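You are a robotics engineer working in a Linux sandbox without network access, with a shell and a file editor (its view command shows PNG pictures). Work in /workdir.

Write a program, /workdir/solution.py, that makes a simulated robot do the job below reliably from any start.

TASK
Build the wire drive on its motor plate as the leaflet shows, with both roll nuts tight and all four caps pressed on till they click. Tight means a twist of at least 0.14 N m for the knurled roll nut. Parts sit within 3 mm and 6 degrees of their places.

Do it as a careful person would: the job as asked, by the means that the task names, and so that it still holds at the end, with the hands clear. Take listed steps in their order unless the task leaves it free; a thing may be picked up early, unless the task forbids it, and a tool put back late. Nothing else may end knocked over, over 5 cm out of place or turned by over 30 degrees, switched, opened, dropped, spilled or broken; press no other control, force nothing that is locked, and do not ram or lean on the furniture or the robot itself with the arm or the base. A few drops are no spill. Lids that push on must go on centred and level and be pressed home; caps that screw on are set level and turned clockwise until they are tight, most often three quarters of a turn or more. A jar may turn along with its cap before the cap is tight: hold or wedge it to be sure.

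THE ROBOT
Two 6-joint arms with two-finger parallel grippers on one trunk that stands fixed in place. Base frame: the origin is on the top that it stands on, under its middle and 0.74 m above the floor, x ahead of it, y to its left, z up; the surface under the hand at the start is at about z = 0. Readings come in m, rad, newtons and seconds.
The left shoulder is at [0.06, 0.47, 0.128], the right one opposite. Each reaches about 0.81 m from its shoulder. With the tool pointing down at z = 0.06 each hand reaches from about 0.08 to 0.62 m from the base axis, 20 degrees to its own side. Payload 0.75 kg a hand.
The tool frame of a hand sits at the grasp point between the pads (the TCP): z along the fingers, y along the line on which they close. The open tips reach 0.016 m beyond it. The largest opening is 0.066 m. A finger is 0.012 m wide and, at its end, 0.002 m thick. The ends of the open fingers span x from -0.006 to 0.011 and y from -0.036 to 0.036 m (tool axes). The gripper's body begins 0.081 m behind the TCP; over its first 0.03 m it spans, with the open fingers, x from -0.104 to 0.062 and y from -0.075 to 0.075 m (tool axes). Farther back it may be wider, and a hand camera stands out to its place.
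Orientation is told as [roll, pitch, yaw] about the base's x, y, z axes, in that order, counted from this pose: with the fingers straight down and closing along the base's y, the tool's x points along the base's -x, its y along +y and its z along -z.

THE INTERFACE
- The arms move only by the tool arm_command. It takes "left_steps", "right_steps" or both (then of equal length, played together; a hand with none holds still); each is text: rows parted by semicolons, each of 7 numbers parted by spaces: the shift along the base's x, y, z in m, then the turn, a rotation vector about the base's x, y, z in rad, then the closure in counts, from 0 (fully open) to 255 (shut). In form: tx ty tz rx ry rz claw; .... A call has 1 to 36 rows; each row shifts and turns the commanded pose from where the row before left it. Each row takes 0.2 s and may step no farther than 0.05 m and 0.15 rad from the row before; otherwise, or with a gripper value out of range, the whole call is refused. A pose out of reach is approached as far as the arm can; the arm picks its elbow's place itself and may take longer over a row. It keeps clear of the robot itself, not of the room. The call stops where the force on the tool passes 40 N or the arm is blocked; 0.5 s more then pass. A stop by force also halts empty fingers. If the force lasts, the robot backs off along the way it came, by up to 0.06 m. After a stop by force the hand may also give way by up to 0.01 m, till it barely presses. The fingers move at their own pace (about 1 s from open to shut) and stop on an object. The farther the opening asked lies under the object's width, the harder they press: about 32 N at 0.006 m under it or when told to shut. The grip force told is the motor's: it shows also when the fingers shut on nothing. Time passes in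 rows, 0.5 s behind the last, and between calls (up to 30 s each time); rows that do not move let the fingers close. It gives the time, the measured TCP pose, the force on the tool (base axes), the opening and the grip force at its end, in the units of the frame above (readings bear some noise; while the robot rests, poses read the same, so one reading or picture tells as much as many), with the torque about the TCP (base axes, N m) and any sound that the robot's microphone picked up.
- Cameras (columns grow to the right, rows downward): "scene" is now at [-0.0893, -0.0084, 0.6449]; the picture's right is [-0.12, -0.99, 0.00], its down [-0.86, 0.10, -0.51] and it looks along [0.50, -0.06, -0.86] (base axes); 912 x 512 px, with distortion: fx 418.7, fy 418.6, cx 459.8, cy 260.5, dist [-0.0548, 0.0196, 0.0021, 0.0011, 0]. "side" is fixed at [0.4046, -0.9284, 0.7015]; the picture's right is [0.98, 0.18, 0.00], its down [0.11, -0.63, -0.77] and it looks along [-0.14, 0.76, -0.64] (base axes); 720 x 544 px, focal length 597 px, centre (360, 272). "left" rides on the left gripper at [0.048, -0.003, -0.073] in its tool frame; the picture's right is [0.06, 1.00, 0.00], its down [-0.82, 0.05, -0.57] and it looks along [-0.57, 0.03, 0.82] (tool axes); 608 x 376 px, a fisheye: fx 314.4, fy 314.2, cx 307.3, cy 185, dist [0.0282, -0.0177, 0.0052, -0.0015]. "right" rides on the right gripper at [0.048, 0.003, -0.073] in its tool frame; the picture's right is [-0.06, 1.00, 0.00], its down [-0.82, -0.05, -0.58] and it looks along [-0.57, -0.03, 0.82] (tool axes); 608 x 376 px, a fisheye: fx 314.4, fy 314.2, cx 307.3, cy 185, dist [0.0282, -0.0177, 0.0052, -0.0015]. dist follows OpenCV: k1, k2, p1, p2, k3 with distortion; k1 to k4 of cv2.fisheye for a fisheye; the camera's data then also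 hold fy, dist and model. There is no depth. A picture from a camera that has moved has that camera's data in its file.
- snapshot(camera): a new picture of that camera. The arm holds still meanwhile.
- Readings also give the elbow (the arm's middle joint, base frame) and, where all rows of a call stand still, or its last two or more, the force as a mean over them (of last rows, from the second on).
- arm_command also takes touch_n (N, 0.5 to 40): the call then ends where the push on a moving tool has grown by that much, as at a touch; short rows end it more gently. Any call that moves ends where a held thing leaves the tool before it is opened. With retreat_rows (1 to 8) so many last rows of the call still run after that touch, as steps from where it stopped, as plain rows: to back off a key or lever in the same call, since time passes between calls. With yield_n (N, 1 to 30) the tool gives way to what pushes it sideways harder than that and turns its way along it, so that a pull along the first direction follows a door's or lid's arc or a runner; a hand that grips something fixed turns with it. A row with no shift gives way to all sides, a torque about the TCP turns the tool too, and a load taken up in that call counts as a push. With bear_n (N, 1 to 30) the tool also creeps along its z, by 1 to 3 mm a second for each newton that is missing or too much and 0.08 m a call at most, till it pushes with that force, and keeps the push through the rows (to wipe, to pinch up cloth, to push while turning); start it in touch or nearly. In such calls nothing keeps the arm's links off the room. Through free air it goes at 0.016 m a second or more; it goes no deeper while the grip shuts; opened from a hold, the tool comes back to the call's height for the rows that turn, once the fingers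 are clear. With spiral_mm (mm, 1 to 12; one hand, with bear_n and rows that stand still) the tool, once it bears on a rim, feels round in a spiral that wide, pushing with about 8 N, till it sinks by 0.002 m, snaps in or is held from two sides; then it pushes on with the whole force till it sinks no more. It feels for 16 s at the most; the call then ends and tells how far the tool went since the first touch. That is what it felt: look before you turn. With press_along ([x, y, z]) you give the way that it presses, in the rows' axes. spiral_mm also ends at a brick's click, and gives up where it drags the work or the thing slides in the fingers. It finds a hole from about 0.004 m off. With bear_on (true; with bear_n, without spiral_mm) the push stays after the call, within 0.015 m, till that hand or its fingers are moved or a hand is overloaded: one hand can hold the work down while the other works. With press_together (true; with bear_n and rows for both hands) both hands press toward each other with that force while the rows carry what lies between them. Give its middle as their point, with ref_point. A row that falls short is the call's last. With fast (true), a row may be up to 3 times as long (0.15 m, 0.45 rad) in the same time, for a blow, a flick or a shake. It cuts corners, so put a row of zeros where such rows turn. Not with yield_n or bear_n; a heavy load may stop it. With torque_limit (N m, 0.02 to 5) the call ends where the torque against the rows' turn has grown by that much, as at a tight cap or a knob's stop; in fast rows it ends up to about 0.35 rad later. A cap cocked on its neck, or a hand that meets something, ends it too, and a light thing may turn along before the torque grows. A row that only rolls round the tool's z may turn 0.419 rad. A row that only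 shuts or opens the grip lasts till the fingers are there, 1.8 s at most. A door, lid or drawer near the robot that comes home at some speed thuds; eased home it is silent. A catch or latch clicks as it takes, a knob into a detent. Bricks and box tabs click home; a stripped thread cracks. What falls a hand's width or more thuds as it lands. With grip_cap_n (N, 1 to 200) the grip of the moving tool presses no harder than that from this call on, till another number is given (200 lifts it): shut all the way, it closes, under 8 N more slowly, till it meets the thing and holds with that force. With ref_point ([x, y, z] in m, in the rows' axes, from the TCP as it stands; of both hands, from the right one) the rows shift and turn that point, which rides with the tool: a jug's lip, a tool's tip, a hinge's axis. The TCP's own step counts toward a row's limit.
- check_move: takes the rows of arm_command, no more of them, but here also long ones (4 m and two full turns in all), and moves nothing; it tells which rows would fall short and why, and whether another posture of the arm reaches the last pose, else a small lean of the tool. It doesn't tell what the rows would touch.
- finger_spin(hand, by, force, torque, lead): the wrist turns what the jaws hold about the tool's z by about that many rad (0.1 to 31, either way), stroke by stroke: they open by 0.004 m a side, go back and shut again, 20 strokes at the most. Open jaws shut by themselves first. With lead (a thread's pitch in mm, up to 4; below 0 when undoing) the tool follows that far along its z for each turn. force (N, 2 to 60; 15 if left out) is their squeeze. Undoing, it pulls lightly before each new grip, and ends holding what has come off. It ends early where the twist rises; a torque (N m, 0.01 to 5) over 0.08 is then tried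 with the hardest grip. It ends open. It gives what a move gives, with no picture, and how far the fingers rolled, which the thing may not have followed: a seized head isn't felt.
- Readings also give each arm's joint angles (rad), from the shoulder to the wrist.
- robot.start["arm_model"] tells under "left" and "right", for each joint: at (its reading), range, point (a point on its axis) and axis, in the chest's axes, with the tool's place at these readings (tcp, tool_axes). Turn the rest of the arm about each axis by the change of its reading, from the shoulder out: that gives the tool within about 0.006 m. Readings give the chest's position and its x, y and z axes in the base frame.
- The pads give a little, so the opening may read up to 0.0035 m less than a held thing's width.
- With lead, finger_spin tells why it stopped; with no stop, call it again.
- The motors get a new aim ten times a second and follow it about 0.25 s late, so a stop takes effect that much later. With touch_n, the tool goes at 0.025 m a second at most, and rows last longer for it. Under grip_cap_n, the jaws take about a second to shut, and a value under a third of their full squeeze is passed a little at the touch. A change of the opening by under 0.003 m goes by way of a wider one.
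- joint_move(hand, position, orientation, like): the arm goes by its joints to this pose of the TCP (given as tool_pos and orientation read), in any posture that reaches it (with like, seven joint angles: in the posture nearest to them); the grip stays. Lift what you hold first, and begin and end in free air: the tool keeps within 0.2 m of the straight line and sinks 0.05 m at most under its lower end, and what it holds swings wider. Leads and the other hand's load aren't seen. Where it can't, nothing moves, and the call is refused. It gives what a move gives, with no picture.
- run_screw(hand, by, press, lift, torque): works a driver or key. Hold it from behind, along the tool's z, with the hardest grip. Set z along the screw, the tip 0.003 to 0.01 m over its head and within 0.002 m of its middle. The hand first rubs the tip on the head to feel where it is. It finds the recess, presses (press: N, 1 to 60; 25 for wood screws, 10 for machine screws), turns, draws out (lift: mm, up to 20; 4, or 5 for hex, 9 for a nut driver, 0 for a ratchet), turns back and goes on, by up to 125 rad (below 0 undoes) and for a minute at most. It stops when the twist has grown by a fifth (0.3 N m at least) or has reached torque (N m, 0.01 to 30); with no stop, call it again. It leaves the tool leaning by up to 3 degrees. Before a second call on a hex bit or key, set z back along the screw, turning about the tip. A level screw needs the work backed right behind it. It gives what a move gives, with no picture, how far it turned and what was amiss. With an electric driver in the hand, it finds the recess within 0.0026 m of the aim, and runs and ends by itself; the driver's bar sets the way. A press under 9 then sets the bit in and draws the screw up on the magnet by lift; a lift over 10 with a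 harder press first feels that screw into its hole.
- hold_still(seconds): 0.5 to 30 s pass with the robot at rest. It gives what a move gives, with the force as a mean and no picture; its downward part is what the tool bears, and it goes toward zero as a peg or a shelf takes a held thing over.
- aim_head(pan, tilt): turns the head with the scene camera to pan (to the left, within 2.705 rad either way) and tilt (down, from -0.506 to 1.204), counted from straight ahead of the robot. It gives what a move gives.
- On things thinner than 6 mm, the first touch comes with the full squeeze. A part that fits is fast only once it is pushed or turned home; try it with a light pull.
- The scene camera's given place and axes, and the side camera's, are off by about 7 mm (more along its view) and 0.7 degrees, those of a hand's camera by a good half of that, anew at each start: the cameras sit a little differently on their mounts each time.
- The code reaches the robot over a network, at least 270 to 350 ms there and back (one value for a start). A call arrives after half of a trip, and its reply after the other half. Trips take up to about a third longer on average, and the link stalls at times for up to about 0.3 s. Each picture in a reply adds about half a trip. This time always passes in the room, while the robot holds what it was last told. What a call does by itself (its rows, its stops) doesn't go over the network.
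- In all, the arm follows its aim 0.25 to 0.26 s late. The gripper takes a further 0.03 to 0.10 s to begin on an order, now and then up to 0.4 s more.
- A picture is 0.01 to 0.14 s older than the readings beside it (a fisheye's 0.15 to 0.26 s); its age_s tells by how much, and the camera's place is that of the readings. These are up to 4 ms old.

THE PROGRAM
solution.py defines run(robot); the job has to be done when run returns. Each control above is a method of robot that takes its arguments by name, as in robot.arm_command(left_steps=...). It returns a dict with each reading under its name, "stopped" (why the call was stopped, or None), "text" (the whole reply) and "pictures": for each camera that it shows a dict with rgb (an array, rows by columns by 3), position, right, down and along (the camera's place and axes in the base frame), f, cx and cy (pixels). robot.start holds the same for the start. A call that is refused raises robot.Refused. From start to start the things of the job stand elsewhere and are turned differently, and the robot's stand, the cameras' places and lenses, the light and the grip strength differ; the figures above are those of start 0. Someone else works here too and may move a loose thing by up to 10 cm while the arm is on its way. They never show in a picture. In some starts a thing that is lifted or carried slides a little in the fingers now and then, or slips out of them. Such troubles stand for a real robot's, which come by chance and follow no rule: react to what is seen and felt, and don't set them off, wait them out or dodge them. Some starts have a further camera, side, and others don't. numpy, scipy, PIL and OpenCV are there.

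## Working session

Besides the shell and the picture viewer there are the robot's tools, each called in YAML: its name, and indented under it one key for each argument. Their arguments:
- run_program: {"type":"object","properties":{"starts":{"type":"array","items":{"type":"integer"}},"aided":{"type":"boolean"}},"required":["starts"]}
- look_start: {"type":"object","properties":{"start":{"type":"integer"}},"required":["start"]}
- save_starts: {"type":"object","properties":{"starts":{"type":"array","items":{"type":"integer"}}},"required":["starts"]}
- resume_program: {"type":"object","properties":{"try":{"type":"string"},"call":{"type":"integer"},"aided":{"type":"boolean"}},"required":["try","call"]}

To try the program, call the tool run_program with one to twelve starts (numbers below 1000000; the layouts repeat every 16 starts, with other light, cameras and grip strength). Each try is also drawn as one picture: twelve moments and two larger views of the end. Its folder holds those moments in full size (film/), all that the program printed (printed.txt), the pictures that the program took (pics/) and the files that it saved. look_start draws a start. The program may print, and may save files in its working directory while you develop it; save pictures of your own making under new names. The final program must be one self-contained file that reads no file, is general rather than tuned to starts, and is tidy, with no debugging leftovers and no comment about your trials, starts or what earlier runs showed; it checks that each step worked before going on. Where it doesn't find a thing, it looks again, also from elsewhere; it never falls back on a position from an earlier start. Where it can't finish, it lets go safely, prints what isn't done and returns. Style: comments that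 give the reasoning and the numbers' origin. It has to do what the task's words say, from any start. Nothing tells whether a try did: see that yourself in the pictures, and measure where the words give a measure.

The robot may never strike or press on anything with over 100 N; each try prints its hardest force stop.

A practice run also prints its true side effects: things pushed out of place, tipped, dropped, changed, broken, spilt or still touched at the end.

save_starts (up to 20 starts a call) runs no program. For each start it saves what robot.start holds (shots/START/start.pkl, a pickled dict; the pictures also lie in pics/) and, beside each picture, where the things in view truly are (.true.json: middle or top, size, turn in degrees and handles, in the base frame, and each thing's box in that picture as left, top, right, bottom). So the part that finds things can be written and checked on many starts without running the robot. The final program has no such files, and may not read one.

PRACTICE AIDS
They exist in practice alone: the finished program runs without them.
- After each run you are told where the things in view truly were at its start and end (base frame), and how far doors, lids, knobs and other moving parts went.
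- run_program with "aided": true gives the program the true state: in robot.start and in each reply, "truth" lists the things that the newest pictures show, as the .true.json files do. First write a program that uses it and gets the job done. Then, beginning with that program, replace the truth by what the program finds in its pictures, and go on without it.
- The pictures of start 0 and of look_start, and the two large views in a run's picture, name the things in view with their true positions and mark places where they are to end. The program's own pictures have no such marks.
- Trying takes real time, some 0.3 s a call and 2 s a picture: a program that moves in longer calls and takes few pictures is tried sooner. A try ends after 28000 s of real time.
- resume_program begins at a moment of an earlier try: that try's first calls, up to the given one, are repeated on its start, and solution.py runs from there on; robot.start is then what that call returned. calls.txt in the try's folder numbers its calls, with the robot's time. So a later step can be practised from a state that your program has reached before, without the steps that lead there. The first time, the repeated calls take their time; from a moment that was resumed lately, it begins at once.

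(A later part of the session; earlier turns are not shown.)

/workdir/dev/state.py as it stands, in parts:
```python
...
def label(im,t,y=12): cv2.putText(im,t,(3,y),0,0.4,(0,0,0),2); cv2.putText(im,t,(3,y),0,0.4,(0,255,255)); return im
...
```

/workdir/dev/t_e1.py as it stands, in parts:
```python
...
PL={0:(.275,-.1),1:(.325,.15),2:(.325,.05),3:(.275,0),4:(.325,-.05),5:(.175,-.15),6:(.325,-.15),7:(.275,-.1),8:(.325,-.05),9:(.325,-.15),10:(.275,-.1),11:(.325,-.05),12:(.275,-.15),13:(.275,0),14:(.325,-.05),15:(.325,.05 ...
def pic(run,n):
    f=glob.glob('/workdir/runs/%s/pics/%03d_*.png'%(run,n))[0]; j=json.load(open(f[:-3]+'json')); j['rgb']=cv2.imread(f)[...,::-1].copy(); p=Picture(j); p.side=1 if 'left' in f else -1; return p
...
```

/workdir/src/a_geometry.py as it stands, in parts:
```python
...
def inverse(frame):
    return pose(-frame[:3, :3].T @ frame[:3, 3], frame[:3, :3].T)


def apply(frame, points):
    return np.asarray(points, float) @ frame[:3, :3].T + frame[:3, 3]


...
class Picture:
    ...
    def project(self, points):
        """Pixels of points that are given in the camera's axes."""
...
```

run_program:
  starts: [160,161,162,163,165,167,168,169,170,171,173,174]

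```text
start 160: the program ran to its end; ended at 2296 s after 1382 calls; force stops 0; side effects: none; picture: runs/030_start160/film.png
truly, at the start (base frame, m): motor pinion middle [0.103, 0.097, 0.012], turned -104.0 degrees; inlet guide middle [0.116, 0.222, 0.015], turned -121.0 degrees; middle guide middle [0.196, -0.221, 0.015], turned -36.0 degrees; outlet guide middle [0.118, -0.34, 0.015], turned 168.0 degrees; drive gear middle [0.555, 0.208, 0.011], turned 159.0 degrees; grooved feed roll middle [0.474, 0.191, 0.006], turned 82.0 degrees; pressure arm middle [0.413, -0.024, 0.015], turned 78.0 degrees; smooth pressure roll middle [0.422, 0.395, 0.006], turned -24.0 degrees; spring tensioner middle [0.365, 0.125, 0.011], turned -171.0 degrees; drive gear middle [0.327, -0.486, 0.011], turned 146.0 degrees; grooved feed roll middle [0.229, -0.53, 0.006], turned 15.0 degrees; pressure arm middle [0.387, -0.286, 0.015], turned 37.0 degrees; smooth pressure roll middle [0.427, -0.104, 0.006], turned -177.0 degrees; spring tensioner middle [0.238, -0.334, 0.011], turned -103.0 degrees; knurled roll nut middle [0.404, 0.313, 0.008], turned 161.0 degrees; pivot cap middle [0.274, 0.233, 0.007], turned 142.0 degrees
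truly, at the end (base frame, m): motor pinion middle [0.241, -0.1, 0.084], turned -90.0 degrees; inlet guide middle [0.275, -0.018, 0.085], turned -90.0 degrees; middle guide middle [0.275, -0.1, 0.085], turned 90.0 degrees; outlet guide middle [0.275, -0.182, 0.085], turned 90.0 degrees; drive gear middle [0.255, -0.06, 0.083], turned 107.0 degrees; grooved feed roll middle [0.255, -0.06, 0.088], turned 17.0 degrees; pressure arm middle [0.314, -0.05, 0.087], turned -89.0 degrees; smooth pressure roll middle [0.294, -0.061, 0.088], turned 156.0 degrees; spring tensioner middle [0.34, -0.016, 0.087], turned -90.0 degrees; drive gear middle [0.255, -0.14, 0.083], turned -136.0 degrees; grooved feed roll middle [0.256, -0.14, 0.088], turned 88.0 degrees; pressure arm middle [0.315, -0.151, 0.087], turned -90.0 degrees; smooth pressure roll middle [0.295, -0.14, 0.088], turned 79.0 degrees; spring tensioner middle [0.341, -0.185, 0.087], turned -90.0 degrees; knurled roll nut middle [0.255, -0.06, 0.102], turned -174.0 degrees; pivot cap middle [0.335, -0.08, 0.101], turned 127.0 degrees
Setback: the feed roll is not between the fingers
The roll nut has borne a twist of 0.32 N m.
The roll nut has borne a twist of 0.41 N m.
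The wire drive is built, and 4 caps were heard to click home.

start 161: the program ran to its end; ended at 2095 s after 1292 calls; force stops 0; side effects: none; picture: runs/030_start161/film.png
truly, at the start (base frame, m): motor pinion middle [0.467, 0.242, 0.012], turned -180.0 degrees; inlet guide middle [0.619, 0.55, 0.015], turned -148.0 degrees; middle guide middle [0.217, -0.033, 0.015], turned 5.0 degrees; outlet guide middle [0.142, -0.087, 0.015], turned 29.0 degrees; drive gear middle [0.162, 0.586, 0.011], turned 32.0 degrees; grooved feed roll middle [0.29, 0.493, 0.006], turned 59.0 degrees; pressure arm middle [0.431, 0.38, 0.015], turned 118.0 degrees; smooth pressure roll middle [0.455, 0.466, 0.006], turned -178.0 degrees; spring tensioner middle [0.329, 0.381, 0.011], turned -102.0 degrees; drive gear middle [0.373, -0.328, 0.011], turned -97.0 degrees; grooved feed roll middle [0.099, -0.181, 0.006], turned -5.0 degrees; pressure arm middle [0.456, -0.071, 0.015], turned -63.0 degrees; smooth pressure roll middle [0.473, -0.244, 0.006], turned -35.0 degrees; spring tensioner middle [0.282, -0.03, 0.011], turned -126.0 degrees; knurled roll nut middle [0.576, 0.443, 0.008], turned -34.0 degrees; pivot cap middle [0.288, 0.321, 0.007], turned 173.0 degrees
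truly, at the end (base frame, m): motor pinion middle [0.291, 0.15, 0.084], turned -90.0 degrees; inlet guide middle [0.325, 0.232, 0.085], turned -90.0 degrees; middle guide middle [0.325, 0.15, 0.085], turned -90.0 degrees; outlet guide middle [0.325, 0.068, 0.085], turned 90.0 degrees; drive gear middle [0.305, 0.19, 0.083], turned -18.0 degrees; grooved feed roll middle [0.305, 0.19, 0.088], turned 0.0 degrees; pressure arm middle [0.364, 0.2, 0.087], turned -90.0 degrees; smooth pressure roll middle [0.344, 0.19, 0.088], turned -164.0 degrees; spring tensioner middle [0.39, 0.234, 0.087], turned -90.0 degrees; drive gear middle [0.305, 0.11, 0.083], turned -24.0 degrees; grooved feed roll middle [0.305, 0.11, 0.088], turned 40.0 degrees; pressure arm middle [0.365, 0.099, 0.087], turned -90.0 degrees; smooth pressure roll middle [0.344, 0.109, 0.088], turned 85.0 degrees; spring tensioner middle [0.39, 0.066, 0.087], turned -90.0 degrees; knurled roll nut middle [0.305, 0.19, 0.102], turned 30.0 degrees; pivot cap middle [0.385, 0.17, 0.101], turned 70.0 degrees
The roll nut has borne a twist of 0.38 N m.
Setback: the roll nut is not between the fingers
The roll nut has borne a twist of 0.33 N m.
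The wire drive is built, and 4 caps were heard to click home.

start 162: the program ran to its end; ended at 1960 s after 1244 calls; force stops 0; side effects: none; picture: runs/030_start162/film.png
truly, at the start (base frame, m): motor pinion middle [0.246, 0.396, 0.012], turned -132.0 degrees; inlet guide middle [0.339, 0.257, 0.015], turned -153.0 degrees; middle guide middle [0.375, -0.113, 0.015], turned 90.0 degrees; outlet guide middle [0.2, -0.16, 0.015], turned -125.0 degrees; drive gear middle [0.15, 0.366, 0.011], turned 83.0 degrees; grooved feed roll middle [0.446, 0.137, 0.006], turned -14.0 degrees; pressure arm middle [0.444, 0.28, 0.015], turned 30.0 degrees; smooth pressure roll middle [0.133, 0.26, 0.006], turned -177.0 degrees; spring tensioner middle [0.522, 0.395, 0.011], turned 32.0 degrees; drive gear middle [0.18, 0.091, 0.011], turned -57.0 degrees; grooved feed roll middle [0.335, -0.29, 0.006], turned -150.0 degrees; pressure arm middle [0.342, -0.2, 0.015], turned 92.0 degrees; smooth pressure roll middle [0.25, -0.379, 0.006], turned -6.0 degrees; spring tensioner middle [0.435, -0.489, 0.011], turned -127.0 degrees; knurled roll nut middle [0.314, 0.572, 0.008], turned -101.0 degrees; pivot cap middle [0.471, 0.46, 0.007], turned 74.0 degrees
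truly, at the end (base frame, m): motor pinion middle [0.291, 0.05, 0.084], turned 179.0 degrees; inlet guide middle [0.325, 0.132, 0.085], turned -90.0 degrees; middle guide middle [0.325, 0.05, 0.085], turned 90.0 degrees; outlet guide middle [0.325, -0.032, 0.085], turned 90.0 degrees; drive gear middle [0.305, 0.09, 0.083], turned 79.0 degrees; grooved feed roll middle [0.305, 0.09, 0.088], turned 103.0 degrees; pressure arm middle [0.365, 0.1, 0.087], turned -90.0 degrees; smooth pressure roll middle [0.344, 0.09, 0.088], turned -90.0 degrees; spring tensioner middle [0.39, 0.134, 0.087], turned -90.0 degrees; drive gear middle [0.305, 0.01, 0.083], turned -38.0 degrees; grooved feed roll middle [0.305, 0.011, 0.088], turned -148.0 degrees; pressure arm middle [0.364, 0.0, 0.087], turned -91.0 degrees; smooth pressure roll middle [0.344, 0.011, 0.088], turned 130.0 degrees; spring tensioner middle [0.39, -0.034, 0.087], turned -90.0 degrees; knurled roll nut middle [0.305, 0.09, 0.102], turned -51.0 degrees; pivot cap middle [0.385, 0.07, 0.101], turned 79.0 degrees
Setback: the drive gear is not between the fingers
The roll nut has borne a twist of 0.45 N m.
The roll nut has borne a twist of 0.39 N m.
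Setback: the right arm stopped: stopped (right hand): the held thing left the tool; the commanded pose is now the measured one
Setback: the left arm stopped: stopped in row 8 (left hand): the held thing left the tool; the commanded pose is now the measured one
The wire drive is built, and 4 caps were heard to click home.

start 163: the program ran to its end; ended at 1912 s after 1256 calls; force stops 0; side effects: none; picture: runs/030_start163/film.png
truly, at the start (base frame, m): motor pinion middle [0.129, 0.27, 0.012], turned 59.0 degrees; inlet guide middle [0.272, 0.199, 0.015], turned 85.0 degrees; middle guide middle [0.516, -0.351, 0.015], turned 158.0 degrees; outlet guide middle [0.304, -0.331, 0.015], turned 40.0 degrees; drive gear middle [0.351, 0.158, 0.011], turned -48.0 degrees; grooved feed roll middle [0.48, 0.481, 0.006], turned 61.0 degrees; pressure arm middle [0.406, 0.268, 0.015], turned 94.0 degrees; smooth pressure roll middle [0.182, 0.378, 0.006], turned 75.0 degrees; spring tensioner middle [0.319, 0.443, 0.011], turned 0.0 degrees; drive gear middle [0.402, -0.112, 0.011], turned -37.0 degrees; grooved feed roll middle [0.139, -0.045, 0.006], turned 46.0 degrees; pressure arm middle [0.434, -0.27, 0.015], turned -30.0 degrees; smooth pressure roll middle [0.417, 0.039, 0.006], turned 121.0 degrees; spring tensioner middle [0.13, -0.306, 0.011], turned 174.0 degrees; knurled roll nut middle [0.216, 0.252, 0.008], turned 29.0 degrees; pivot cap middle [0.444, 0.387, 0.007], turned -63.0 degrees
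truly, at the end (base frame, m): motor pinion middle [0.241, 0.0, 0.084], turned 0.0 degrees; inlet guide middle [0.275, 0.082, 0.085], turned -90.0 degrees; middle guide middle [0.275, 0.0, 0.085], turned -90.0 degrees; outlet guide middle [0.275, -0.082, 0.085], turned 90.0 degrees; drive gear middle [0.255, 0.04, 0.083], turned -19.0 degrees; grooved feed roll middle [0.255, 0.039, 0.088], turned 1.0 degrees; pressure arm middle [0.314, 0.05, 0.087], turned -90.0 degrees; smooth pressure roll middle [0.294, 0.04, 0.088], turned 133.0 degrees; spring tensioner middle [0.34, 0.084, 0.087], turned -90.0 degrees; drive gear middle [0.255, -0.04, 0.083], turned -135.0 degrees; grooved feed roll middle [0.255, -0.04, 0.088], turned 67.0 degrees; pressure arm middle [0.314, -0.051, 0.087], turned -90.0 degrees; smooth pressure roll middle [0.294, -0.04, 0.088], turned -69.0 degrees; spring tensioner middle [0.341, -0.084, 0.087], turned -90.0 degrees; knurled roll nut middle [0.255, 0.04, 0.102], turned 132.0 degrees; pivot cap middle [0.335, 0.02, 0.101], turned -109.0 degrees
Setback: the feed roll is not between the fingers
The roll nut has borne a twist of 0.34 N m.
The roll nut has borne a twist of 0.32 N m.
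The wire drive is built, and 4 caps were heard to click home.

start 165: the program ran to its end; ended at 2201 s after 1394 calls; force stops 0; side effects: none; picture: runs/030_start165/film.png
truly, at the start (base frame, m): motor pinion middle [0.364, 0.237, 0.012], turned 153.0 degrees; inlet guide middle [0.142, 0.192, 0.015], turned 76.0 degrees; middle guide middle [0.283, -0.455, 0.015], turned 89.0 degrees; outlet guide middle [-0.021, -0.306, 0.015], turned -48.0 degrees; drive gear middle [0.076, 0.118, 0.011], turned 173.0 degrees; grooved feed roll middle [0.215, 0.099, 0.006], turned 131.0 degrees; pressure arm middle [0.32, -0.105, 0.015], turned -93.0 degrees; smooth pressure roll middle [0.392, 0.164, 0.006], turned 137.0 degrees; spring tensioner middle [0.291, 0.327, 0.011], turned 152.0 degrees; drive gear middle [0.208, -0.392, 0.011], turned -157.0 degrees; grooved feed roll middle [-0.05, -0.202, 0.006], turned -40.0 degrees; pressure arm middle [0.319, -0.25, 0.015], turned 86.0 degrees; smooth pressure roll middle [0.435, -0.423, 0.006], turned -157.0 degrees; spring tensioner middle [0.181, -0.632, 0.011], turned -13.0 degrees; knurled roll nut middle [0.33, 0.08, 0.008], turned -11.0 degrees; pivot cap middle [0.189, 0.231, 0.007], turned -39.0 degrees
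truly, at the end (base frame, m): motor pinion middle [0.141, -0.15, 0.084], turned -2.0 degrees; inlet guide middle [0.175, -0.068, 0.085], turned -90.0 degrees; middle guide middle [0.175, -0.15, 0.085], turned 90.0 degrees; outlet guide middle [0.175, -0.232, 0.085], turned 90.0 degrees; drive gear middle [0.155, -0.11, 0.083], turned 153.0 degrees; grooved feed roll middle [0.155, -0.109, 0.088], turned 141.0 degrees; pressure arm middle [0.214, -0.1, 0.087], turned -89.0 degrees; smooth pressure roll middle [0.194, -0.111, 0.088], turned 92.0 degrees; spring tensioner middle [0.241, -0.066, 0.087], turned -90.0 degrees; drive gear middle [0.155, -0.19, 0.083], turned -108.0 degrees; grooved feed roll middle [0.155, -0.19, 0.088], turned -78.0 degrees; pressure arm middle [0.214, -0.2, 0.087], turned -90.0 degrees; smooth pressure roll middle [0.194, -0.19, 0.088], turned -171.0 degrees; spring tensioner middle [0.24, -0.234, 0.087], turned -90.0 degrees; knurled roll nut middle [0.155, -0.11, 0.102], turned 146.0 degrees; pivot cap middle [0.235, -0.13, 0.101], turned -51.0 degrees
The roll nut has borne a twist of 0.37 N m.
The roll nut has borne a twist of 0.37 N m.
Setback: the spring tensioner is not on its seat
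The wire drive is built, and 4 caps were heard to click home.

start 167: the program ran to its end; ended at 2020 s after 1258 calls; force stops 0; side effects: none; picture: runs/030_start167/film.png
truly, at the start (base frame, m): motor pinion middle [0.424, 0.003, 0.012], turned -142.0 degrees; inlet guide middle [0.077, 0.227, 0.015], turned -156.0 degrees; middle guide middle [0.31, -0.481, 0.015], turned -132.0 degrees; outlet guide middle [0.52, -0.488, 0.015], turned -43.0 degrees; drive gear middle [0.242, 0.105, 0.011], turned 60.0 degrees; grooved feed roll middle [0.233, 0.324, 0.006], turned -163.0 degrees; pressure arm middle [0.433, 0.162, 0.015], turned -146.0 degrees; smooth pressure roll middle [0.358, 0.27, 0.006], turned 108.0 degrees; spring tensioner middle [0.402, 0.407, 0.011], turned 29.0 degrees; drive gear middle [0.143, -0.171, 0.011], turned -169.0 degrees; grooved feed roll middle [0.416, -0.096, 0.006], turned 130.0 degrees; pressure arm middle [0.221, -0.526, 0.015], turned 53.0 degrees; smooth pressure roll middle [0.257, -0.369, 0.006], turned -169.0 degrees; spring tensioner middle [0.344, -0.375, 0.011], turned 77.0 degrees; knurled roll nut middle [0.466, 0.275, 0.008], turned -143.0 degrees; pivot cap middle [0.2, 0.224, 0.007], turned 85.0 degrees
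truly, at the end (base frame, m): motor pinion middle [0.241, -0.1, 0.084], turned -4.0 degrees; inlet guide middle [0.275, -0.018, 0.085], turned -90.0 degrees; middle guide middle [0.275, -0.1, 0.085], turned -90.0 degrees; outlet guide middle [0.275, -0.182, 0.085], turned 90.0 degrees; drive gear middle [0.255, -0.06, 0.083], turned 67.0 degrees; grooved feed roll middle [0.255, -0.061, 0.088], turned -178.0 degrees; pressure arm middle [0.314, -0.05, 0.087], turned -90.0 degrees; smooth pressure roll middle [0.294, -0.061, 0.088], turned -58.0 degrees; spring tensioner middle [0.34, -0.016, 0.087], turned -90.0 degrees; drive gear middle [0.255, -0.14, 0.083], turned 174.0 degrees; grooved feed roll middle [0.255, -0.14, 0.088], turned -171.0 degrees; pressure arm middle [0.315, -0.151, 0.087], turned -90.0 degrees; smooth pressure roll middle [0.295, -0.14, 0.088], turned 145.0 degrees; spring tensioner middle [0.341, -0.185, 0.087], turned -90.0 degrees; knurled roll nut middle [0.255, -0.06, 0.102], turned -122.0 degrees; pivot cap middle [0.335, -0.08, 0.101], turned 85.0 degrees
The roll nut has borne a twist of 0.42 N m.
The roll nut has borne a twist of 0.37 N m.
The wire drive is built, and 4 caps were heard to click home.

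start 168: the program ran to its end; ended at 1902 s after 1193 calls; force stops 0; side effects: none; picture: runs/030_start168/film.png
truly, at the start (base frame, m): motor pinion middle [0.54, 0.227, 0.012], turned 83.0 degrees; inlet guide middle [0.303, 0.369, 0.015], turned -116.0 degrees; middle guide middle [0.469, -0.338, 0.015], turned -8.0 degrees; outlet guide middle [0.123, -0.312, 0.015], turned 70.0 degrees; drive gear middle [0.231, 0.129, 0.011], turned -89.0 degrees; grooved feed roll middle [0.305, 0.127, 0.006], turned 65.0 degrees; pressure arm middle [0.457, 0.127, 0.015], turned -84.0 degrees; smooth pressure roll middle [0.478, 0.362, 0.006], turned 138.0 degrees; spring tensioner middle [0.356, 0.235, 0.011], turned 103.0 degrees; drive gear middle [0.205, -0.32, 0.011], turned -144.0 degrees; grooved feed roll middle [0.287, -0.222, 0.006], turned 14.0 degrees; pressure arm middle [0.557, -0.389, 0.015], turned -122.0 degrees; smooth pressure roll middle [0.473, -0.421, 0.006], turned -7.0 degrees; spring tensioner middle [0.436, -0.564, 0.011], turned -10.0 degrees; knurled roll nut middle [0.28, 0.281, 0.008], turned 6.0 degrees; pivot cap middle [0.477, 0.199, 0.007], turned -30.0 degrees
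truly, at the end (base frame, m): motor pinion middle [0.291, -0.05, 0.084], turned 90.0 degrees; inlet guide middle [0.325, 0.032, 0.085], turned -89.0 degrees; middle guide middle [0.325, -0.05, 0.085], turned 90.0 degrees; outlet guide middle [0.325, -0.132, 0.085], turned 90.0 degrees; drive gear middle [0.305, -0.01, 0.083], turned -86.0 degrees; grooved feed roll middle [0.305, -0.011, 0.088], turned 95.0 degrees; pressure arm middle [0.365, 0.0, 0.087], turned -90.0 degrees; smooth pressure roll middle [0.344, -0.01, 0.088], turned -56.0 degrees; spring tensioner middle [0.39, 0.034, 0.087], turned -90.0 degrees; drive gear middle [0.305, -0.09, 0.083], turned -107.0 degrees; grooved feed roll middle [0.306, -0.09, 0.088], turned 0.0 degrees; pressure arm middle [0.365, -0.101, 0.087], turned -90.0 degrees; smooth pressure roll middle [0.345, -0.09, 0.088], turned -37.0 degrees; spring tensioner middle [0.39, -0.135, 0.087], turned -90.0 degrees; knurled roll nut middle [0.305, -0.01, 0.102], turned 90.0 degrees; pivot cap middle [0.385, -0.03, 0.101], turned -45.0 degrees
The roll nut has borne a twist of 0.38 N m.
The roll nut has borne a twist of 0.43 N m.
The wire drive is built, and 4 caps were heard to click home.

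start 169: the program ran to its end; ended at 2099 s after 1334 calls; force stops 0; side effects: none; picture: runs/030_start169/film.png
truly, at the start (base frame, m): motor pinion middle [0.08, 0.121, 0.012], turned -144.0 degrees; inlet guide middle [0.186, 0.185, 0.015], turned 137.0 degrees; middle guide middle [0.389, -0.481, 0.015], turned -84.0 degrees; outlet guide middle [0.467, -0.434, 0.015], turned -69.0 degrees; drive gear middle [0.204, 0.259, 0.011], turned -116.0 degrees; grooved feed roll middle [0.37, 0.044, 0.006], turned -167.0 degrees; pressure arm middle [0.566, 0.17, 0.015], turned -80.0 degrees; smooth pressure roll middle [0.455, 0.094, 0.006], turned -97.0 degrees; spring tensioner middle [0.457, 0.295, 0.011], turned -117.0 degrees; drive gear middle [0.462, -0.093, 0.011], turned -81.0 degrees; grooved feed roll middle [0.464, -0.535, 0.006], turned -172.0 degrees; pressure arm middle [0.166, -0.282, 0.015], turned 97.0 degrees; smooth pressure roll middle [0.32, -0.338, 0.006], turned -139.0 degrees; spring tensioner middle [0.396, -0.359, 0.011], turned -173.0 degrees; knurled roll nut middle [0.252, -0.012, 0.008], turned -130.0 degrees; pivot cap middle [0.348, 0.206, 0.007], turned 130.0 degrees
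truly, at the end (base frame, m): motor pinion middle [0.291, -0.15, 0.084], turned 179.0 degrees; inlet guide middle [0.325, -0.068, 0.085], turned -90.0 degrees; middle guide middle [0.325, -0.15, 0.085], turned 91.0 degrees; outlet guide middle [0.325, -0.232, 0.085], turned 90.0 degrees; drive gear middle [0.305, -0.11, 0.083], turned -141.0 degrees; grooved feed roll middle [0.305, -0.11, 0.088], turned -119.0 degrees; pressure arm middle [0.365, -0.099, 0.087], turned -90.0 degrees; smooth pressure roll middle [0.345, -0.109, 0.088], turned 172.0 degrees; spring tensioner middle [0.391, -0.067, 0.087], turned -90.0 degrees; drive gear middle [0.305, -0.19, 0.083], turned 128.0 degrees; grooved feed roll middle [0.306, -0.19, 0.088], turned -97.0 degrees; pressure arm middle [0.365, -0.201, 0.087], turned -90.0 degrees; smooth pressure roll middle [0.345, -0.19, 0.088], turned 175.0 degrees; spring tensioner middle [0.391, -0.234, 0.087], turned -90.0 degrees; knurled roll nut middle [0.305, -0.11, 0.102], turned -78.0 degrees; pivot cap middle [0.385, -0.13, 0.101], turned 82.0 degrees
The roll nut has borne a twist of 0.37 N m.
The roll nut has borne a twist of 0.34 N m.
The wire drive is built, and 4 caps were heard to click home.

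start 170: the program ran to its end; ended at 1917 s after 1245 calls; force stops 0; side effects: none; picture: runs/030_start170/film.png
truly, at the start (base frame, m): motor pinion middle [0.32, 0.283, 0.012], turned -104.0 degrees; inlet guide middle [0.27, 0.076, 0.015], turned -149.0 degrees; middle guide middle [0.354, -0.47, 0.015], turned -91.0 degrees; outlet guide middle [0.559, -0.377, 0.015], turned -15.0 degrees; drive gear middle [0.356, 0.141, 0.011], turned 169.0 degrees; grooved feed roll middle [0.178, 0.251, 0.006], turned 45.0 degrees; pressure arm middle [0.408, 0.257, 0.015], turned 161.0 degrees; smooth pressure roll middle [0.197, 0.064, 0.006], turned 86.0 degrees; spring tensioner middle [0.243, 0.406, 0.011], turned 93.0 degrees; drive gear middle [0.431, -0.398, 0.011], turned 94.0 degrees; grooved feed roll middle [0.313, -0.308, 0.006], turned -130.0 degrees; pressure arm middle [0.239, -0.565, 0.015], turned -103.0 degrees; smooth pressure roll middle [0.31, -0.432, 0.006], turned 92.0 degrees; spring tensioner middle [0.345, -0.538, 0.011], turned 133.0 degrees; knurled roll nut middle [0.415, -0.012, 0.008], turned 131.0 degrees; pivot cap middle [0.254, 0.336, 0.007], turned 68.0 degrees
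truly, at the end (base frame, m): motor pinion middle [0.241, -0.1, 0.084], turned 180.0 degrees; inlet guide middle [0.275, -0.018, 0.085], turned -89.0 degrees; middle guide middle [0.275, -0.1, 0.085], turned -91.0 degrees; outlet guide middle [0.275, -0.182, 0.085], turned 90.0 degrees; drive gear middle [0.255, -0.06, 0.083], turned 149.0 degrees; grooved feed roll middle [0.255, -0.061, 0.088], turned 60.0 degrees; pressure arm middle [0.314, -0.05, 0.087], turned -90.0 degrees; smooth pressure roll middle [0.294, -0.06, 0.088], turned -5.0 degrees; spring tensioner middle [0.34, -0.016, 0.087], turned -90.0 degrees; drive gear middle [0.255, -0.14, 0.083], turned 170.0 degrees; grooved feed roll middle [0.255, -0.14, 0.088], turned -100.0 degrees; pressure arm middle [0.315, -0.151, 0.087], turned -90.0 degrees; smooth pressure roll middle [0.295, -0.14, 0.088], turned 73.0 degrees; spring tensioner middle [0.341, -0.185, 0.087], turned -90.0 degrees; knurled roll nut middle [0.255, -0.06, 0.102], turned 125.0 degrees; pivot cap middle [0.335, -0.08, 0.101], turned 38.0 degrees
The roll nut has borne a twist of 0.35 N m.
The roll nut has borne a twist of 0.38 N m.
The wire drive is built, and 4 caps were heard to click home.

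start 171: the program ran to its end; ended at 1925 s after 1238 calls; force stops 0; side effects: none; picture: runs/030_start171/film.png
truly, at the start (base frame, m): motor pinion middle [0.52, 0.223, 0.012], turned 132.0 degrees; inlet guide middle [0.325, 0.345, 0.015], turned -20.0 degrees; middle guide middle [0.412, -0.299, 0.015], turned -10.0 degrees; outlet guide middle [0.23, -0.414, 0.015], turned 147.0 degrees; drive gear middle [0.177, 0.305, 0.011], turned -4.0 degrees; grooved feed roll middle [0.404, 0.33, 0.006], turned 107.0 degrees; pressure arm middle [0.416, 0.246, 0.015], turned -94.0 degrees; smooth pressure roll middle [0.481, -0.187, 0.006], turned -68.0 degrees; spring tensioner middle [0.457, 0.13, 0.011], turned -166.0 degrees; drive gear middle [0.448, -0.375, 0.011], turned 86.0 degrees; grooved feed roll middle [0.097, -0.29, 0.006], turned 23.0 degrees; pressure arm middle [0.19, -0.038, 0.015], turned 101.0 degrees; smooth pressure roll middle [0.279, -0.284, 0.006], turned -114.0 degrees; spring tensioner middle [0.571, -0.521, 0.011], turned 12.0 degrees; knurled roll nut middle [0.291, 0.258, 0.008], turned 72.0 degrees; pivot cap middle [0.355, 0.143, 0.007], turned -13.0 degrees
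truly, at the end (base frame, m): motor pinion middle [0.291, -0.05, 0.084], turned 180.0 degrees; inlet guide middle [0.325, 0.031, 0.085], turned -90.0 degrees; middle guide middle [0.325, -0.05, 0.085], turned 90.0 degrees; outlet guide middle [0.325, -0.132, 0.085], turned 90.0 degrees; drive gear middle [0.305, -0.01, 0.083], turned -4.0 degrees; grooved feed roll middle [0.305, -0.01, 0.088], turned 108.0 degrees; pressure arm middle [0.364, 0.0, 0.087], turned -89.0 degrees; smooth pressure roll middle [0.344, -0.011, 0.088], turned 129.0 degrees; spring tensioner middle [0.39, 0.034, 0.087], turned -90.0 degrees; drive gear middle [0.305, -0.09, 0.083], turned 128.0 degrees; grooved feed roll middle [0.305, -0.09, 0.088], turned 13.0 degrees; pressure arm middle [0.364, -0.101, 0.087], turned -90.0 degrees; smooth pressure roll middle [0.345, -0.09, 0.088], turned -81.0 degrees; spring tensioner middle [0.39, -0.135, 0.087], turned -90.0 degrees; knurled roll nut middle [0.305, -0.01, 0.102], turned 166.0 degrees; pivot cap middle [0.385, -0.03, 0.101], turned -27.0 degrees
The roll nut has borne a twist of 0.40 N m.
The roll nut has borne a twist of 0.34 N m.
Setback: the right arm stopped: stopped in row 11 (right hand): the held thing left the tool; the commanded pose is now the measured one
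The wire drive is built, and 4 caps were heard to click home.

start 173: the program ran to its end; ended at 1945 s after 1228 calls; force stops 0; side effects: none; picture: runs/030_start173/film.png
truly, at the start (base frame, m): motor pinion middle [0.294, 0.311, 0.012], turned 102.0 degrees; inlet guide middle [0.291, 0.355, 0.015], turned -176.0 degrees; middle guide middle [0.374, -0.134, 0.015], turned 118.0 degrees; outlet guide middle [0.587, -0.394, 0.015], turned 29.0 degrees; drive gear middle [0.189, 0.195, 0.011], turned 38.0 degrees; grooved feed roll middle [0.416, 0.297, 0.006], turned 19.0 degrees; pressure arm middle [0.578, 0.32, 0.015], turned -175.0 degrees; smooth pressure roll middle [0.418, 0.214, 0.006], turned -77.0 degrees; spring tensioner middle [0.329, 0.417, 0.011], turned -4.0 degrees; drive gear middle [0.111, -0.202, 0.011], turned 7.0 degrees; grooved feed roll middle [0.201, -0.187, 0.006], turned 154.0 degrees; pressure arm middle [0.409, -0.311, 0.015], turned -77.0 degrees; smooth pressure roll middle [0.219, -0.414, 0.006], turned -89.0 degrees; spring tensioner middle [0.355, -0.481, 0.011], turned -111.0 degrees; knurled roll nut middle [0.17, 0.352, 0.008], turned 36.0 degrees; pivot cap middle [0.386, 0.372, 0.007], turned -54.0 degrees
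truly, at the end (base frame, m): motor pinion middle [0.241, 0.0, 0.084], turned -90.0 degrees; inlet guide middle [0.275, 0.082, 0.085], turned -90.0 degrees; middle guide middle [0.275, 0.0, 0.085], turned 89.0 degrees; outlet guide middle [0.275, -0.082, 0.085], turned 90.0 degrees; drive gear middle [0.255, 0.04, 0.083], turned 38.0 degrees; grooved feed roll middle [0.255, 0.039, 0.088], turned -25.0 degrees; pressure arm middle [0.314, 0.05, 0.087], turned -89.0 degrees; smooth pressure roll middle [0.294, 0.039, 0.088], turned 12.0 degrees; spring tensioner middle [0.34, 0.084, 0.087], turned -90.0 degrees; drive gear middle [0.255, -0.04, 0.083], turned -10.0 degrees; grooved feed roll middle [0.255, -0.04, 0.088], turned 154.0 degrees; pressure arm middle [0.315, -0.05, 0.087], turned -90.0 degrees; smooth pressure roll middle [0.294, -0.04, 0.088], turned -120.0 degrees; spring tensioner middle [0.34, -0.084, 0.087], turned -90.0 degrees; knurled roll nut middle [0.255, 0.04, 0.102], turned 129.0 degrees; pivot cap middle [0.335, 0.02, 0.101], turned -94.0 degrees
Setback: the motor pinion lies otherwise than it seemed
The roll nut has borne a twist of 0.36 N m.
The roll nut has borne a twist of 0.36 N m.
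Setback: the yellow pressure arm is not where it seemed to be
The wire drive is built, and 4 caps were heard to click home.

start 174: the program ran to its end; ended at 2287 s after 1352 calls; force stops 0; side effects: none; picture: runs/030_start174/film.png
truly, at the start (base frame, m): motor pinion middle [0.157, 0.247, 0.012], turned 18.0 degrees; inlet guide middle [0.305, 0.352, 0.015], turned -86.0 degrees; middle guide middle [0.201, -0.301, 0.015], turned 100.0 degrees; outlet guide middle [0.122, -0.18, 0.015], turned 15.0 degrees; drive gear middle [0.21, 0.102, 0.011], turned -59.0 degrees; grooved feed roll middle [0.57, 0.249, 0.006], turned -55.0 degrees; pressure arm middle [0.416, 0.139, 0.015], turned 59.0 degrees; smooth pressure roll middle [0.385, 0.239, 0.006], turned 106.0 degrees; spring tensioner middle [0.449, 0.298, 0.011], turned -88.0 degrees; drive gear middle [0.458, -0.088, 0.011], turned -180.0 degrees; grooved feed roll middle [0.318, -0.292, 0.006], turned 2.0 degrees; pressure arm middle [0.203, -0.174, 0.015], turned -178.0 degrees; smooth pressure roll middle [0.652, -0.369, 0.006], turned -179.0 degrees; spring tensioner middle [0.324, -0.495, 0.011], turned 2.0 degrees; knurled roll nut middle [0.192, 0.317, 0.008], turned -53.0 degrees; pivot cap middle [0.425, 0.369, 0.007], turned -168.0 degrees
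truly, at the end (base frame, m): motor pinion middle [0.291, -0.05, 0.084], turned 2.0 degrees; inlet guide middle [0.325, 0.032, 0.085], turned -90.0 degrees; middle guide middle [0.325, -0.05, 0.085], turned 89.0 degrees; outlet guide middle [0.325, -0.132, 0.085], turned 90.0 degrees; drive gear middle [0.305, -0.01, 0.083], turned -58.0 degrees; grooved feed roll middle [0.305, -0.01, 0.088], turned 155.0 degrees; pressure arm middle [0.364, 0.0, 0.087], turned -89.0 degrees; smooth pressure roll middle [0.344, -0.011, 0.088], turned 119.0 degrees; spring tensioner middle [0.39, 0.033, 0.087], turned -90.0 degrees; drive gear middle [0.305, -0.09, 0.083], turned 73.0 degrees; grooved feed roll middle [0.305, -0.09, 0.088], turned 35.0 degrees; pressure arm middle [0.364, -0.1, 0.087], turned -90.0 degrees; smooth pressure roll middle [0.344, -0.09, 0.088], turned -1.0 degrees; spring tensioner middle [0.39, -0.135, 0.087], turned -90.0 degrees; knurled roll nut middle [0.305, -0.01, 0.102], turned 85.0 degrees; pivot cap middle [0.385, -0.03, 0.101], turned 165.0 degrees
Setback: the feed roll is not on its seat
The roll nut has borne a twist of 0.39 N m.
Setback: the roll nut lies otherwise than it seemed
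Setback: the roll nut lies otherwise than it seemed
The roll nut has borne a twist of 0.43 N m.
The wire drive is built, and 4 caps were heard to click home.
```

```bash
cd /workdir/dev; cat last.py | head -20; python3 last.py 030 && echo ok
```

```text
"last.py RUNPREFIX : montage of the end of each run (crop of last film frame round the plate)"
import sys,glob,re,cv2,numpy as np,json
tiles=[]
for d in sorted(glob.glob('/workdir/runs/%s_*'%sys.argv[1]),key=lambda s:int(s.split('start')[1])):
    ps=sorted(glob.glob(d+'/pics/*.png'),key=lambda s:int(s.split('/')[-1].split('_')[0]))
    im=cv2.imread(ps[-1]); im=cv2.resize(im,(486,300),interpolation=cv2.INTER_AREA)
    cv2.putText(im,d.split('start')[1],(4,18),0,0.6,(0,255,255),2); tiles.append(im)
while len(tiles)%3: tiles.append(0*tiles[0])
cv2.imwrite('/workdir/tmp/last.png',np.vstack([np.hstack(tiles[i:i+3]) for i in range(0,len(tiles),3)]))
ok
```

View /workdir/tmp/last.png

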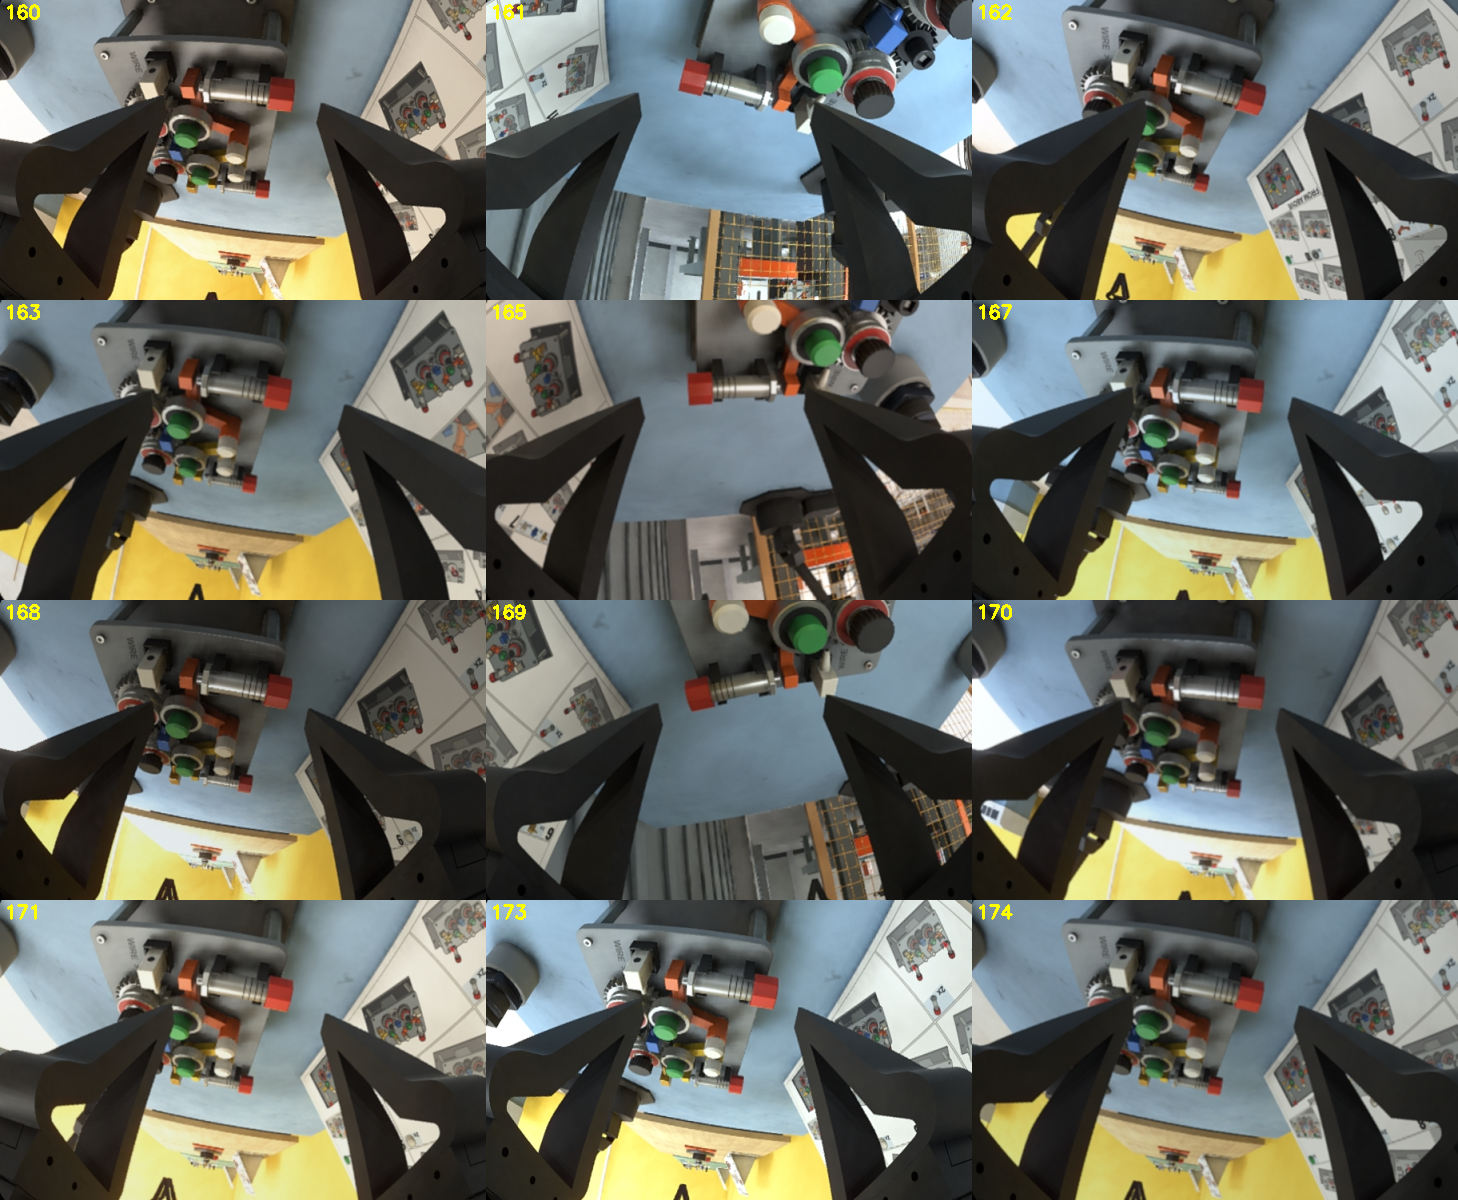

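View /workdir/runs/030_start174/film.png

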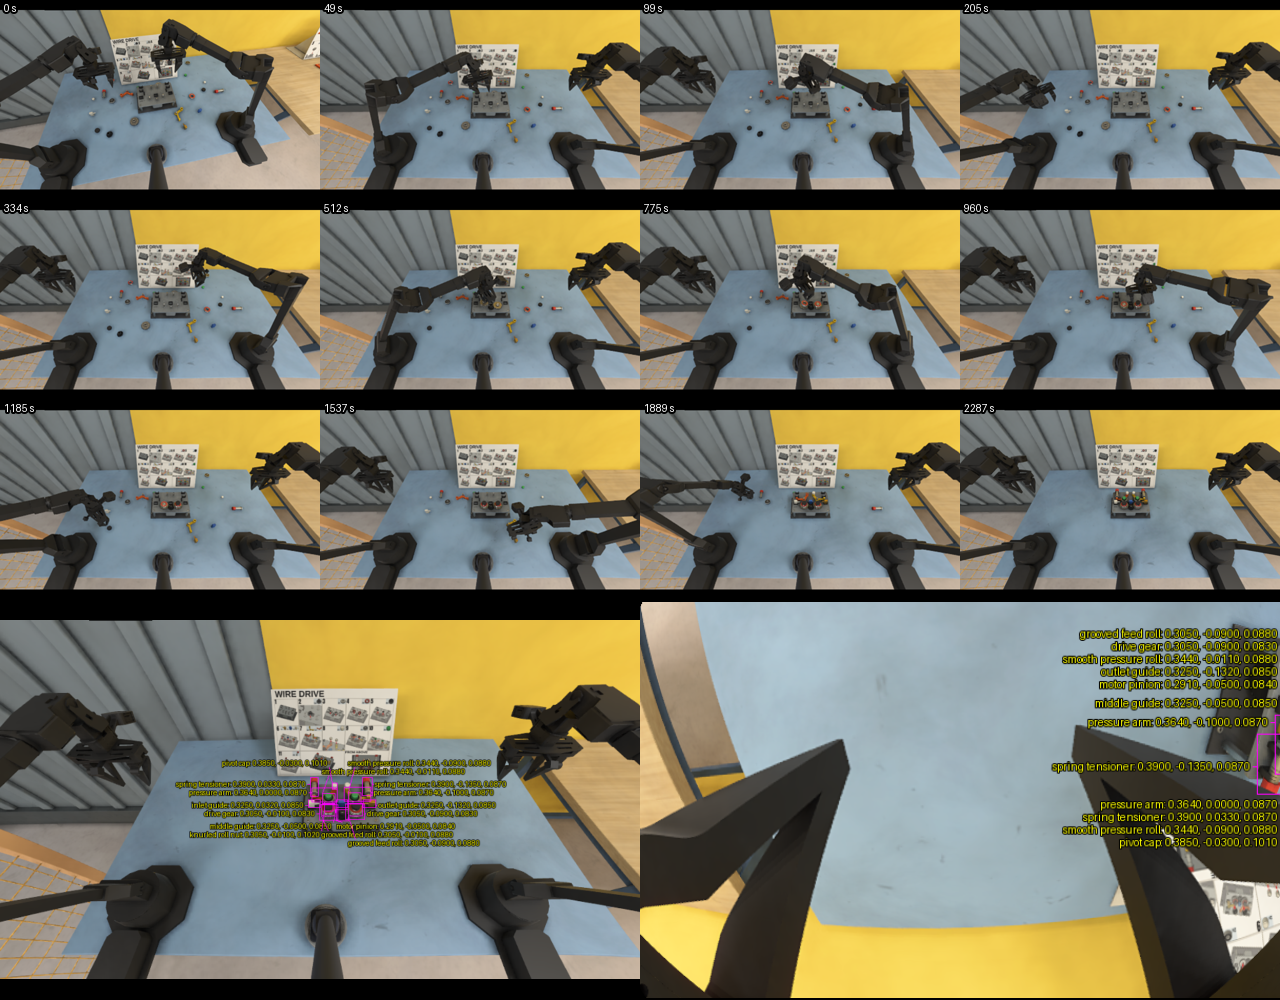

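```bash
cd /workdir; ls runs/030_start174/film; cat runs/030_start174/printed.txt | head -3; grep -n -i -E "left the tool|thud|crack" runs/030_start*/calls.txt | cut -c1-160 | head; sed -n 1,3p runs/030_start174/calls.txt | cut -c1-200; cat dev/t_e1.py | head -30
```

```text
00_0s.png
01_49s.png
02_99s.png
03_205s.png
04_334s.png
05_512s.png
06_775s.png
07_960s.png
08_1185s.png
09_1537s.png
10_1889s.png
11_2287s.png
Setback: the feed roll is not on its seat
The roll nut has borne a twist of 0.39 N m.
Setback: the roll nut lies otherwise than it seemed
1 1.0 s joint_move
2 5.1 s arm_command
3 6.2 s joint_move
from state import *
import json
np.set_printoptions(suppress=True,precision=2,linewidth=200)
PL={0:(.275,-.1),1:(.325,.15),2:(.325,.05),3:(.275,0),4:(.325,-.05),5:(.175,-.15),6:(.325,-.15),7:(.275,-.1),8:(.325,-.05),9:(.325,-.15),10:(.275,-.1),11:(.325,-.05),12:(.275,-.15),13:(.275,0),14:(.325,-.05),15:(.325,.05)}
def pic(run,n):
    f=glob.glob('/workdir/runs/%s/pics/%03d_*.png'%(run,n))[0]; j=json.load(open(f[:-3]+'json')); j['rgb']=cv2.imread(f)[...,::-1].copy(); p=Picture(j); p.side=1 if 'left' in f else -1; return p
def fingers(p,w=0.066):
    s=p.side; M=np.array([[.06*s,1,0],[-.82,.05*s,-.57],[-.57,.03*s,.82]]).T; u,_,v=np.linalg.svd(M); m=pose([.048,-.003*s,-.073],u@v)
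    return [(sh,inverse(m)@at) for at in finger_poses(w) for sh in (FINGER,FINGER_ROOT)]
def plate_in(p,xy,asm,o):
    exp=inverse(p.told)@pose((*xy,0.069)); pr=sure(.015,.015,.015,.08,.08,.08); best=Fit(exp)
    for t,tx in ((0,0),(-.07,0),(.07,0),(0,-.07),(0,.07),(.14,0),(-.14,0)):
        r=fit_edges(p,asm,exp@pose(rotation=rot([tx,0,t])),pr,o,search=60,widths=(8,6,4)); f=fit_edges(p,asm,r.frame,pr,o,search=6,widths=(5,3,2,1.2)); best=max(best,f,key=lambda f:f.score)
        if best.score>.65: break
    return best
if __name__=='__main__':
  for run,n,k in (('026_start135',1299,19),('026_start135',1302,19),('026_start135',1254,18)):
    p=pic(run,n); asm=[(PLATE,np.eye(4))]+[(a.shape,s) for a,s in STEPS[:k]]; b=plate_in(p,PL[int(run[9:])%16],asm,fingers(p)); kind,seat=STEPS[k]; print(n,'plate %.2f'%b.score)
    others=fingers(p)+[(s,b.frame@a) for s,a in asm]
    for sx,st in ((0.0005,0.02),(0.0015,0.1)):
        for h in np.arange(0,14,3)*MM:
            f=fit_edges(p,kind.alone,b.frame@shifted(seat,h*UP),sure(sx,0.0005,0.004,0.02,st,0.08),others,search=4); s=step_between(b.frame@seat,f.frame)
            print('  ',st,'%.0f'%(h*1e3),'%.2f'%f.score,f.count,np.round(s[:3]*1e3,1),np.round(s[3:]/DEG,1))
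  for n in (587,678,690,696,594,684):
    p=pic('026_start141',n); e=inverse(p.told)@pose((0.205,-0.466,0)); o=[]
    for pol in (1,0):
        C=CONTRAST.copy(); a,b=MATERIAL['knurl'],MATERIAL['table']; CONTRAST[a,b]*=pol; CONTRAST[b,a]*=pol
        f=fit_edges(p,NUT.alone,e,sure(.01,.01,.008,.05,.05,.001),fingers(p),search=45,widths=(4,2.5,1.2)); o.append('%.2f %s'%(f.score,np.round(p.project(apply(f.frame,NUT.shape.centre))*0.8))); CONTRAST[:]=C
    print(n,*o)
```

```bash
cd /workdir/dev; cat > endview.py <<'E'
"endview.py RUNPREFIX: plate in each run's end frame"
from t_e1 import *
import sys
t=[]
for d in sorted(glob.glob('/workdir/runs/%s_*'%sys.argv[1])):
    run=d.split('/')[-1]; s=int(run[9:]); n=int(sorted(glob.glob(d+'/pics/*scene.png'))[-1].split('/')[-1][:3]); p=pic(run,n)
    im=cv2.imread(sorted(glob.glob(d+'/film/*.png'))[-1]); k=im.shape[1]/p.width
    c=p.project(apply(inverse(p.told),(PL[s%16][0]+0.015,PL[s%16][1],0.08)))*k; z=2.2/k
    t.append(label(cv2.warpAffine(gam(im),np.array([[z,0,190-z*c[0]],[0,z,140-z*c[1]]]),(380,280),flags=cv2.INTER_CUBIC),str(s)))
while len(t)%4: t.append(0*t[0])
cv2.imwrite('../tmp/mon.png',np.vstack([np.hstack(t[i:i+4]) for i in range(0,len(t),4)]))
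E
python3 endview.py 030 && echo ok
```

```text
ok
```

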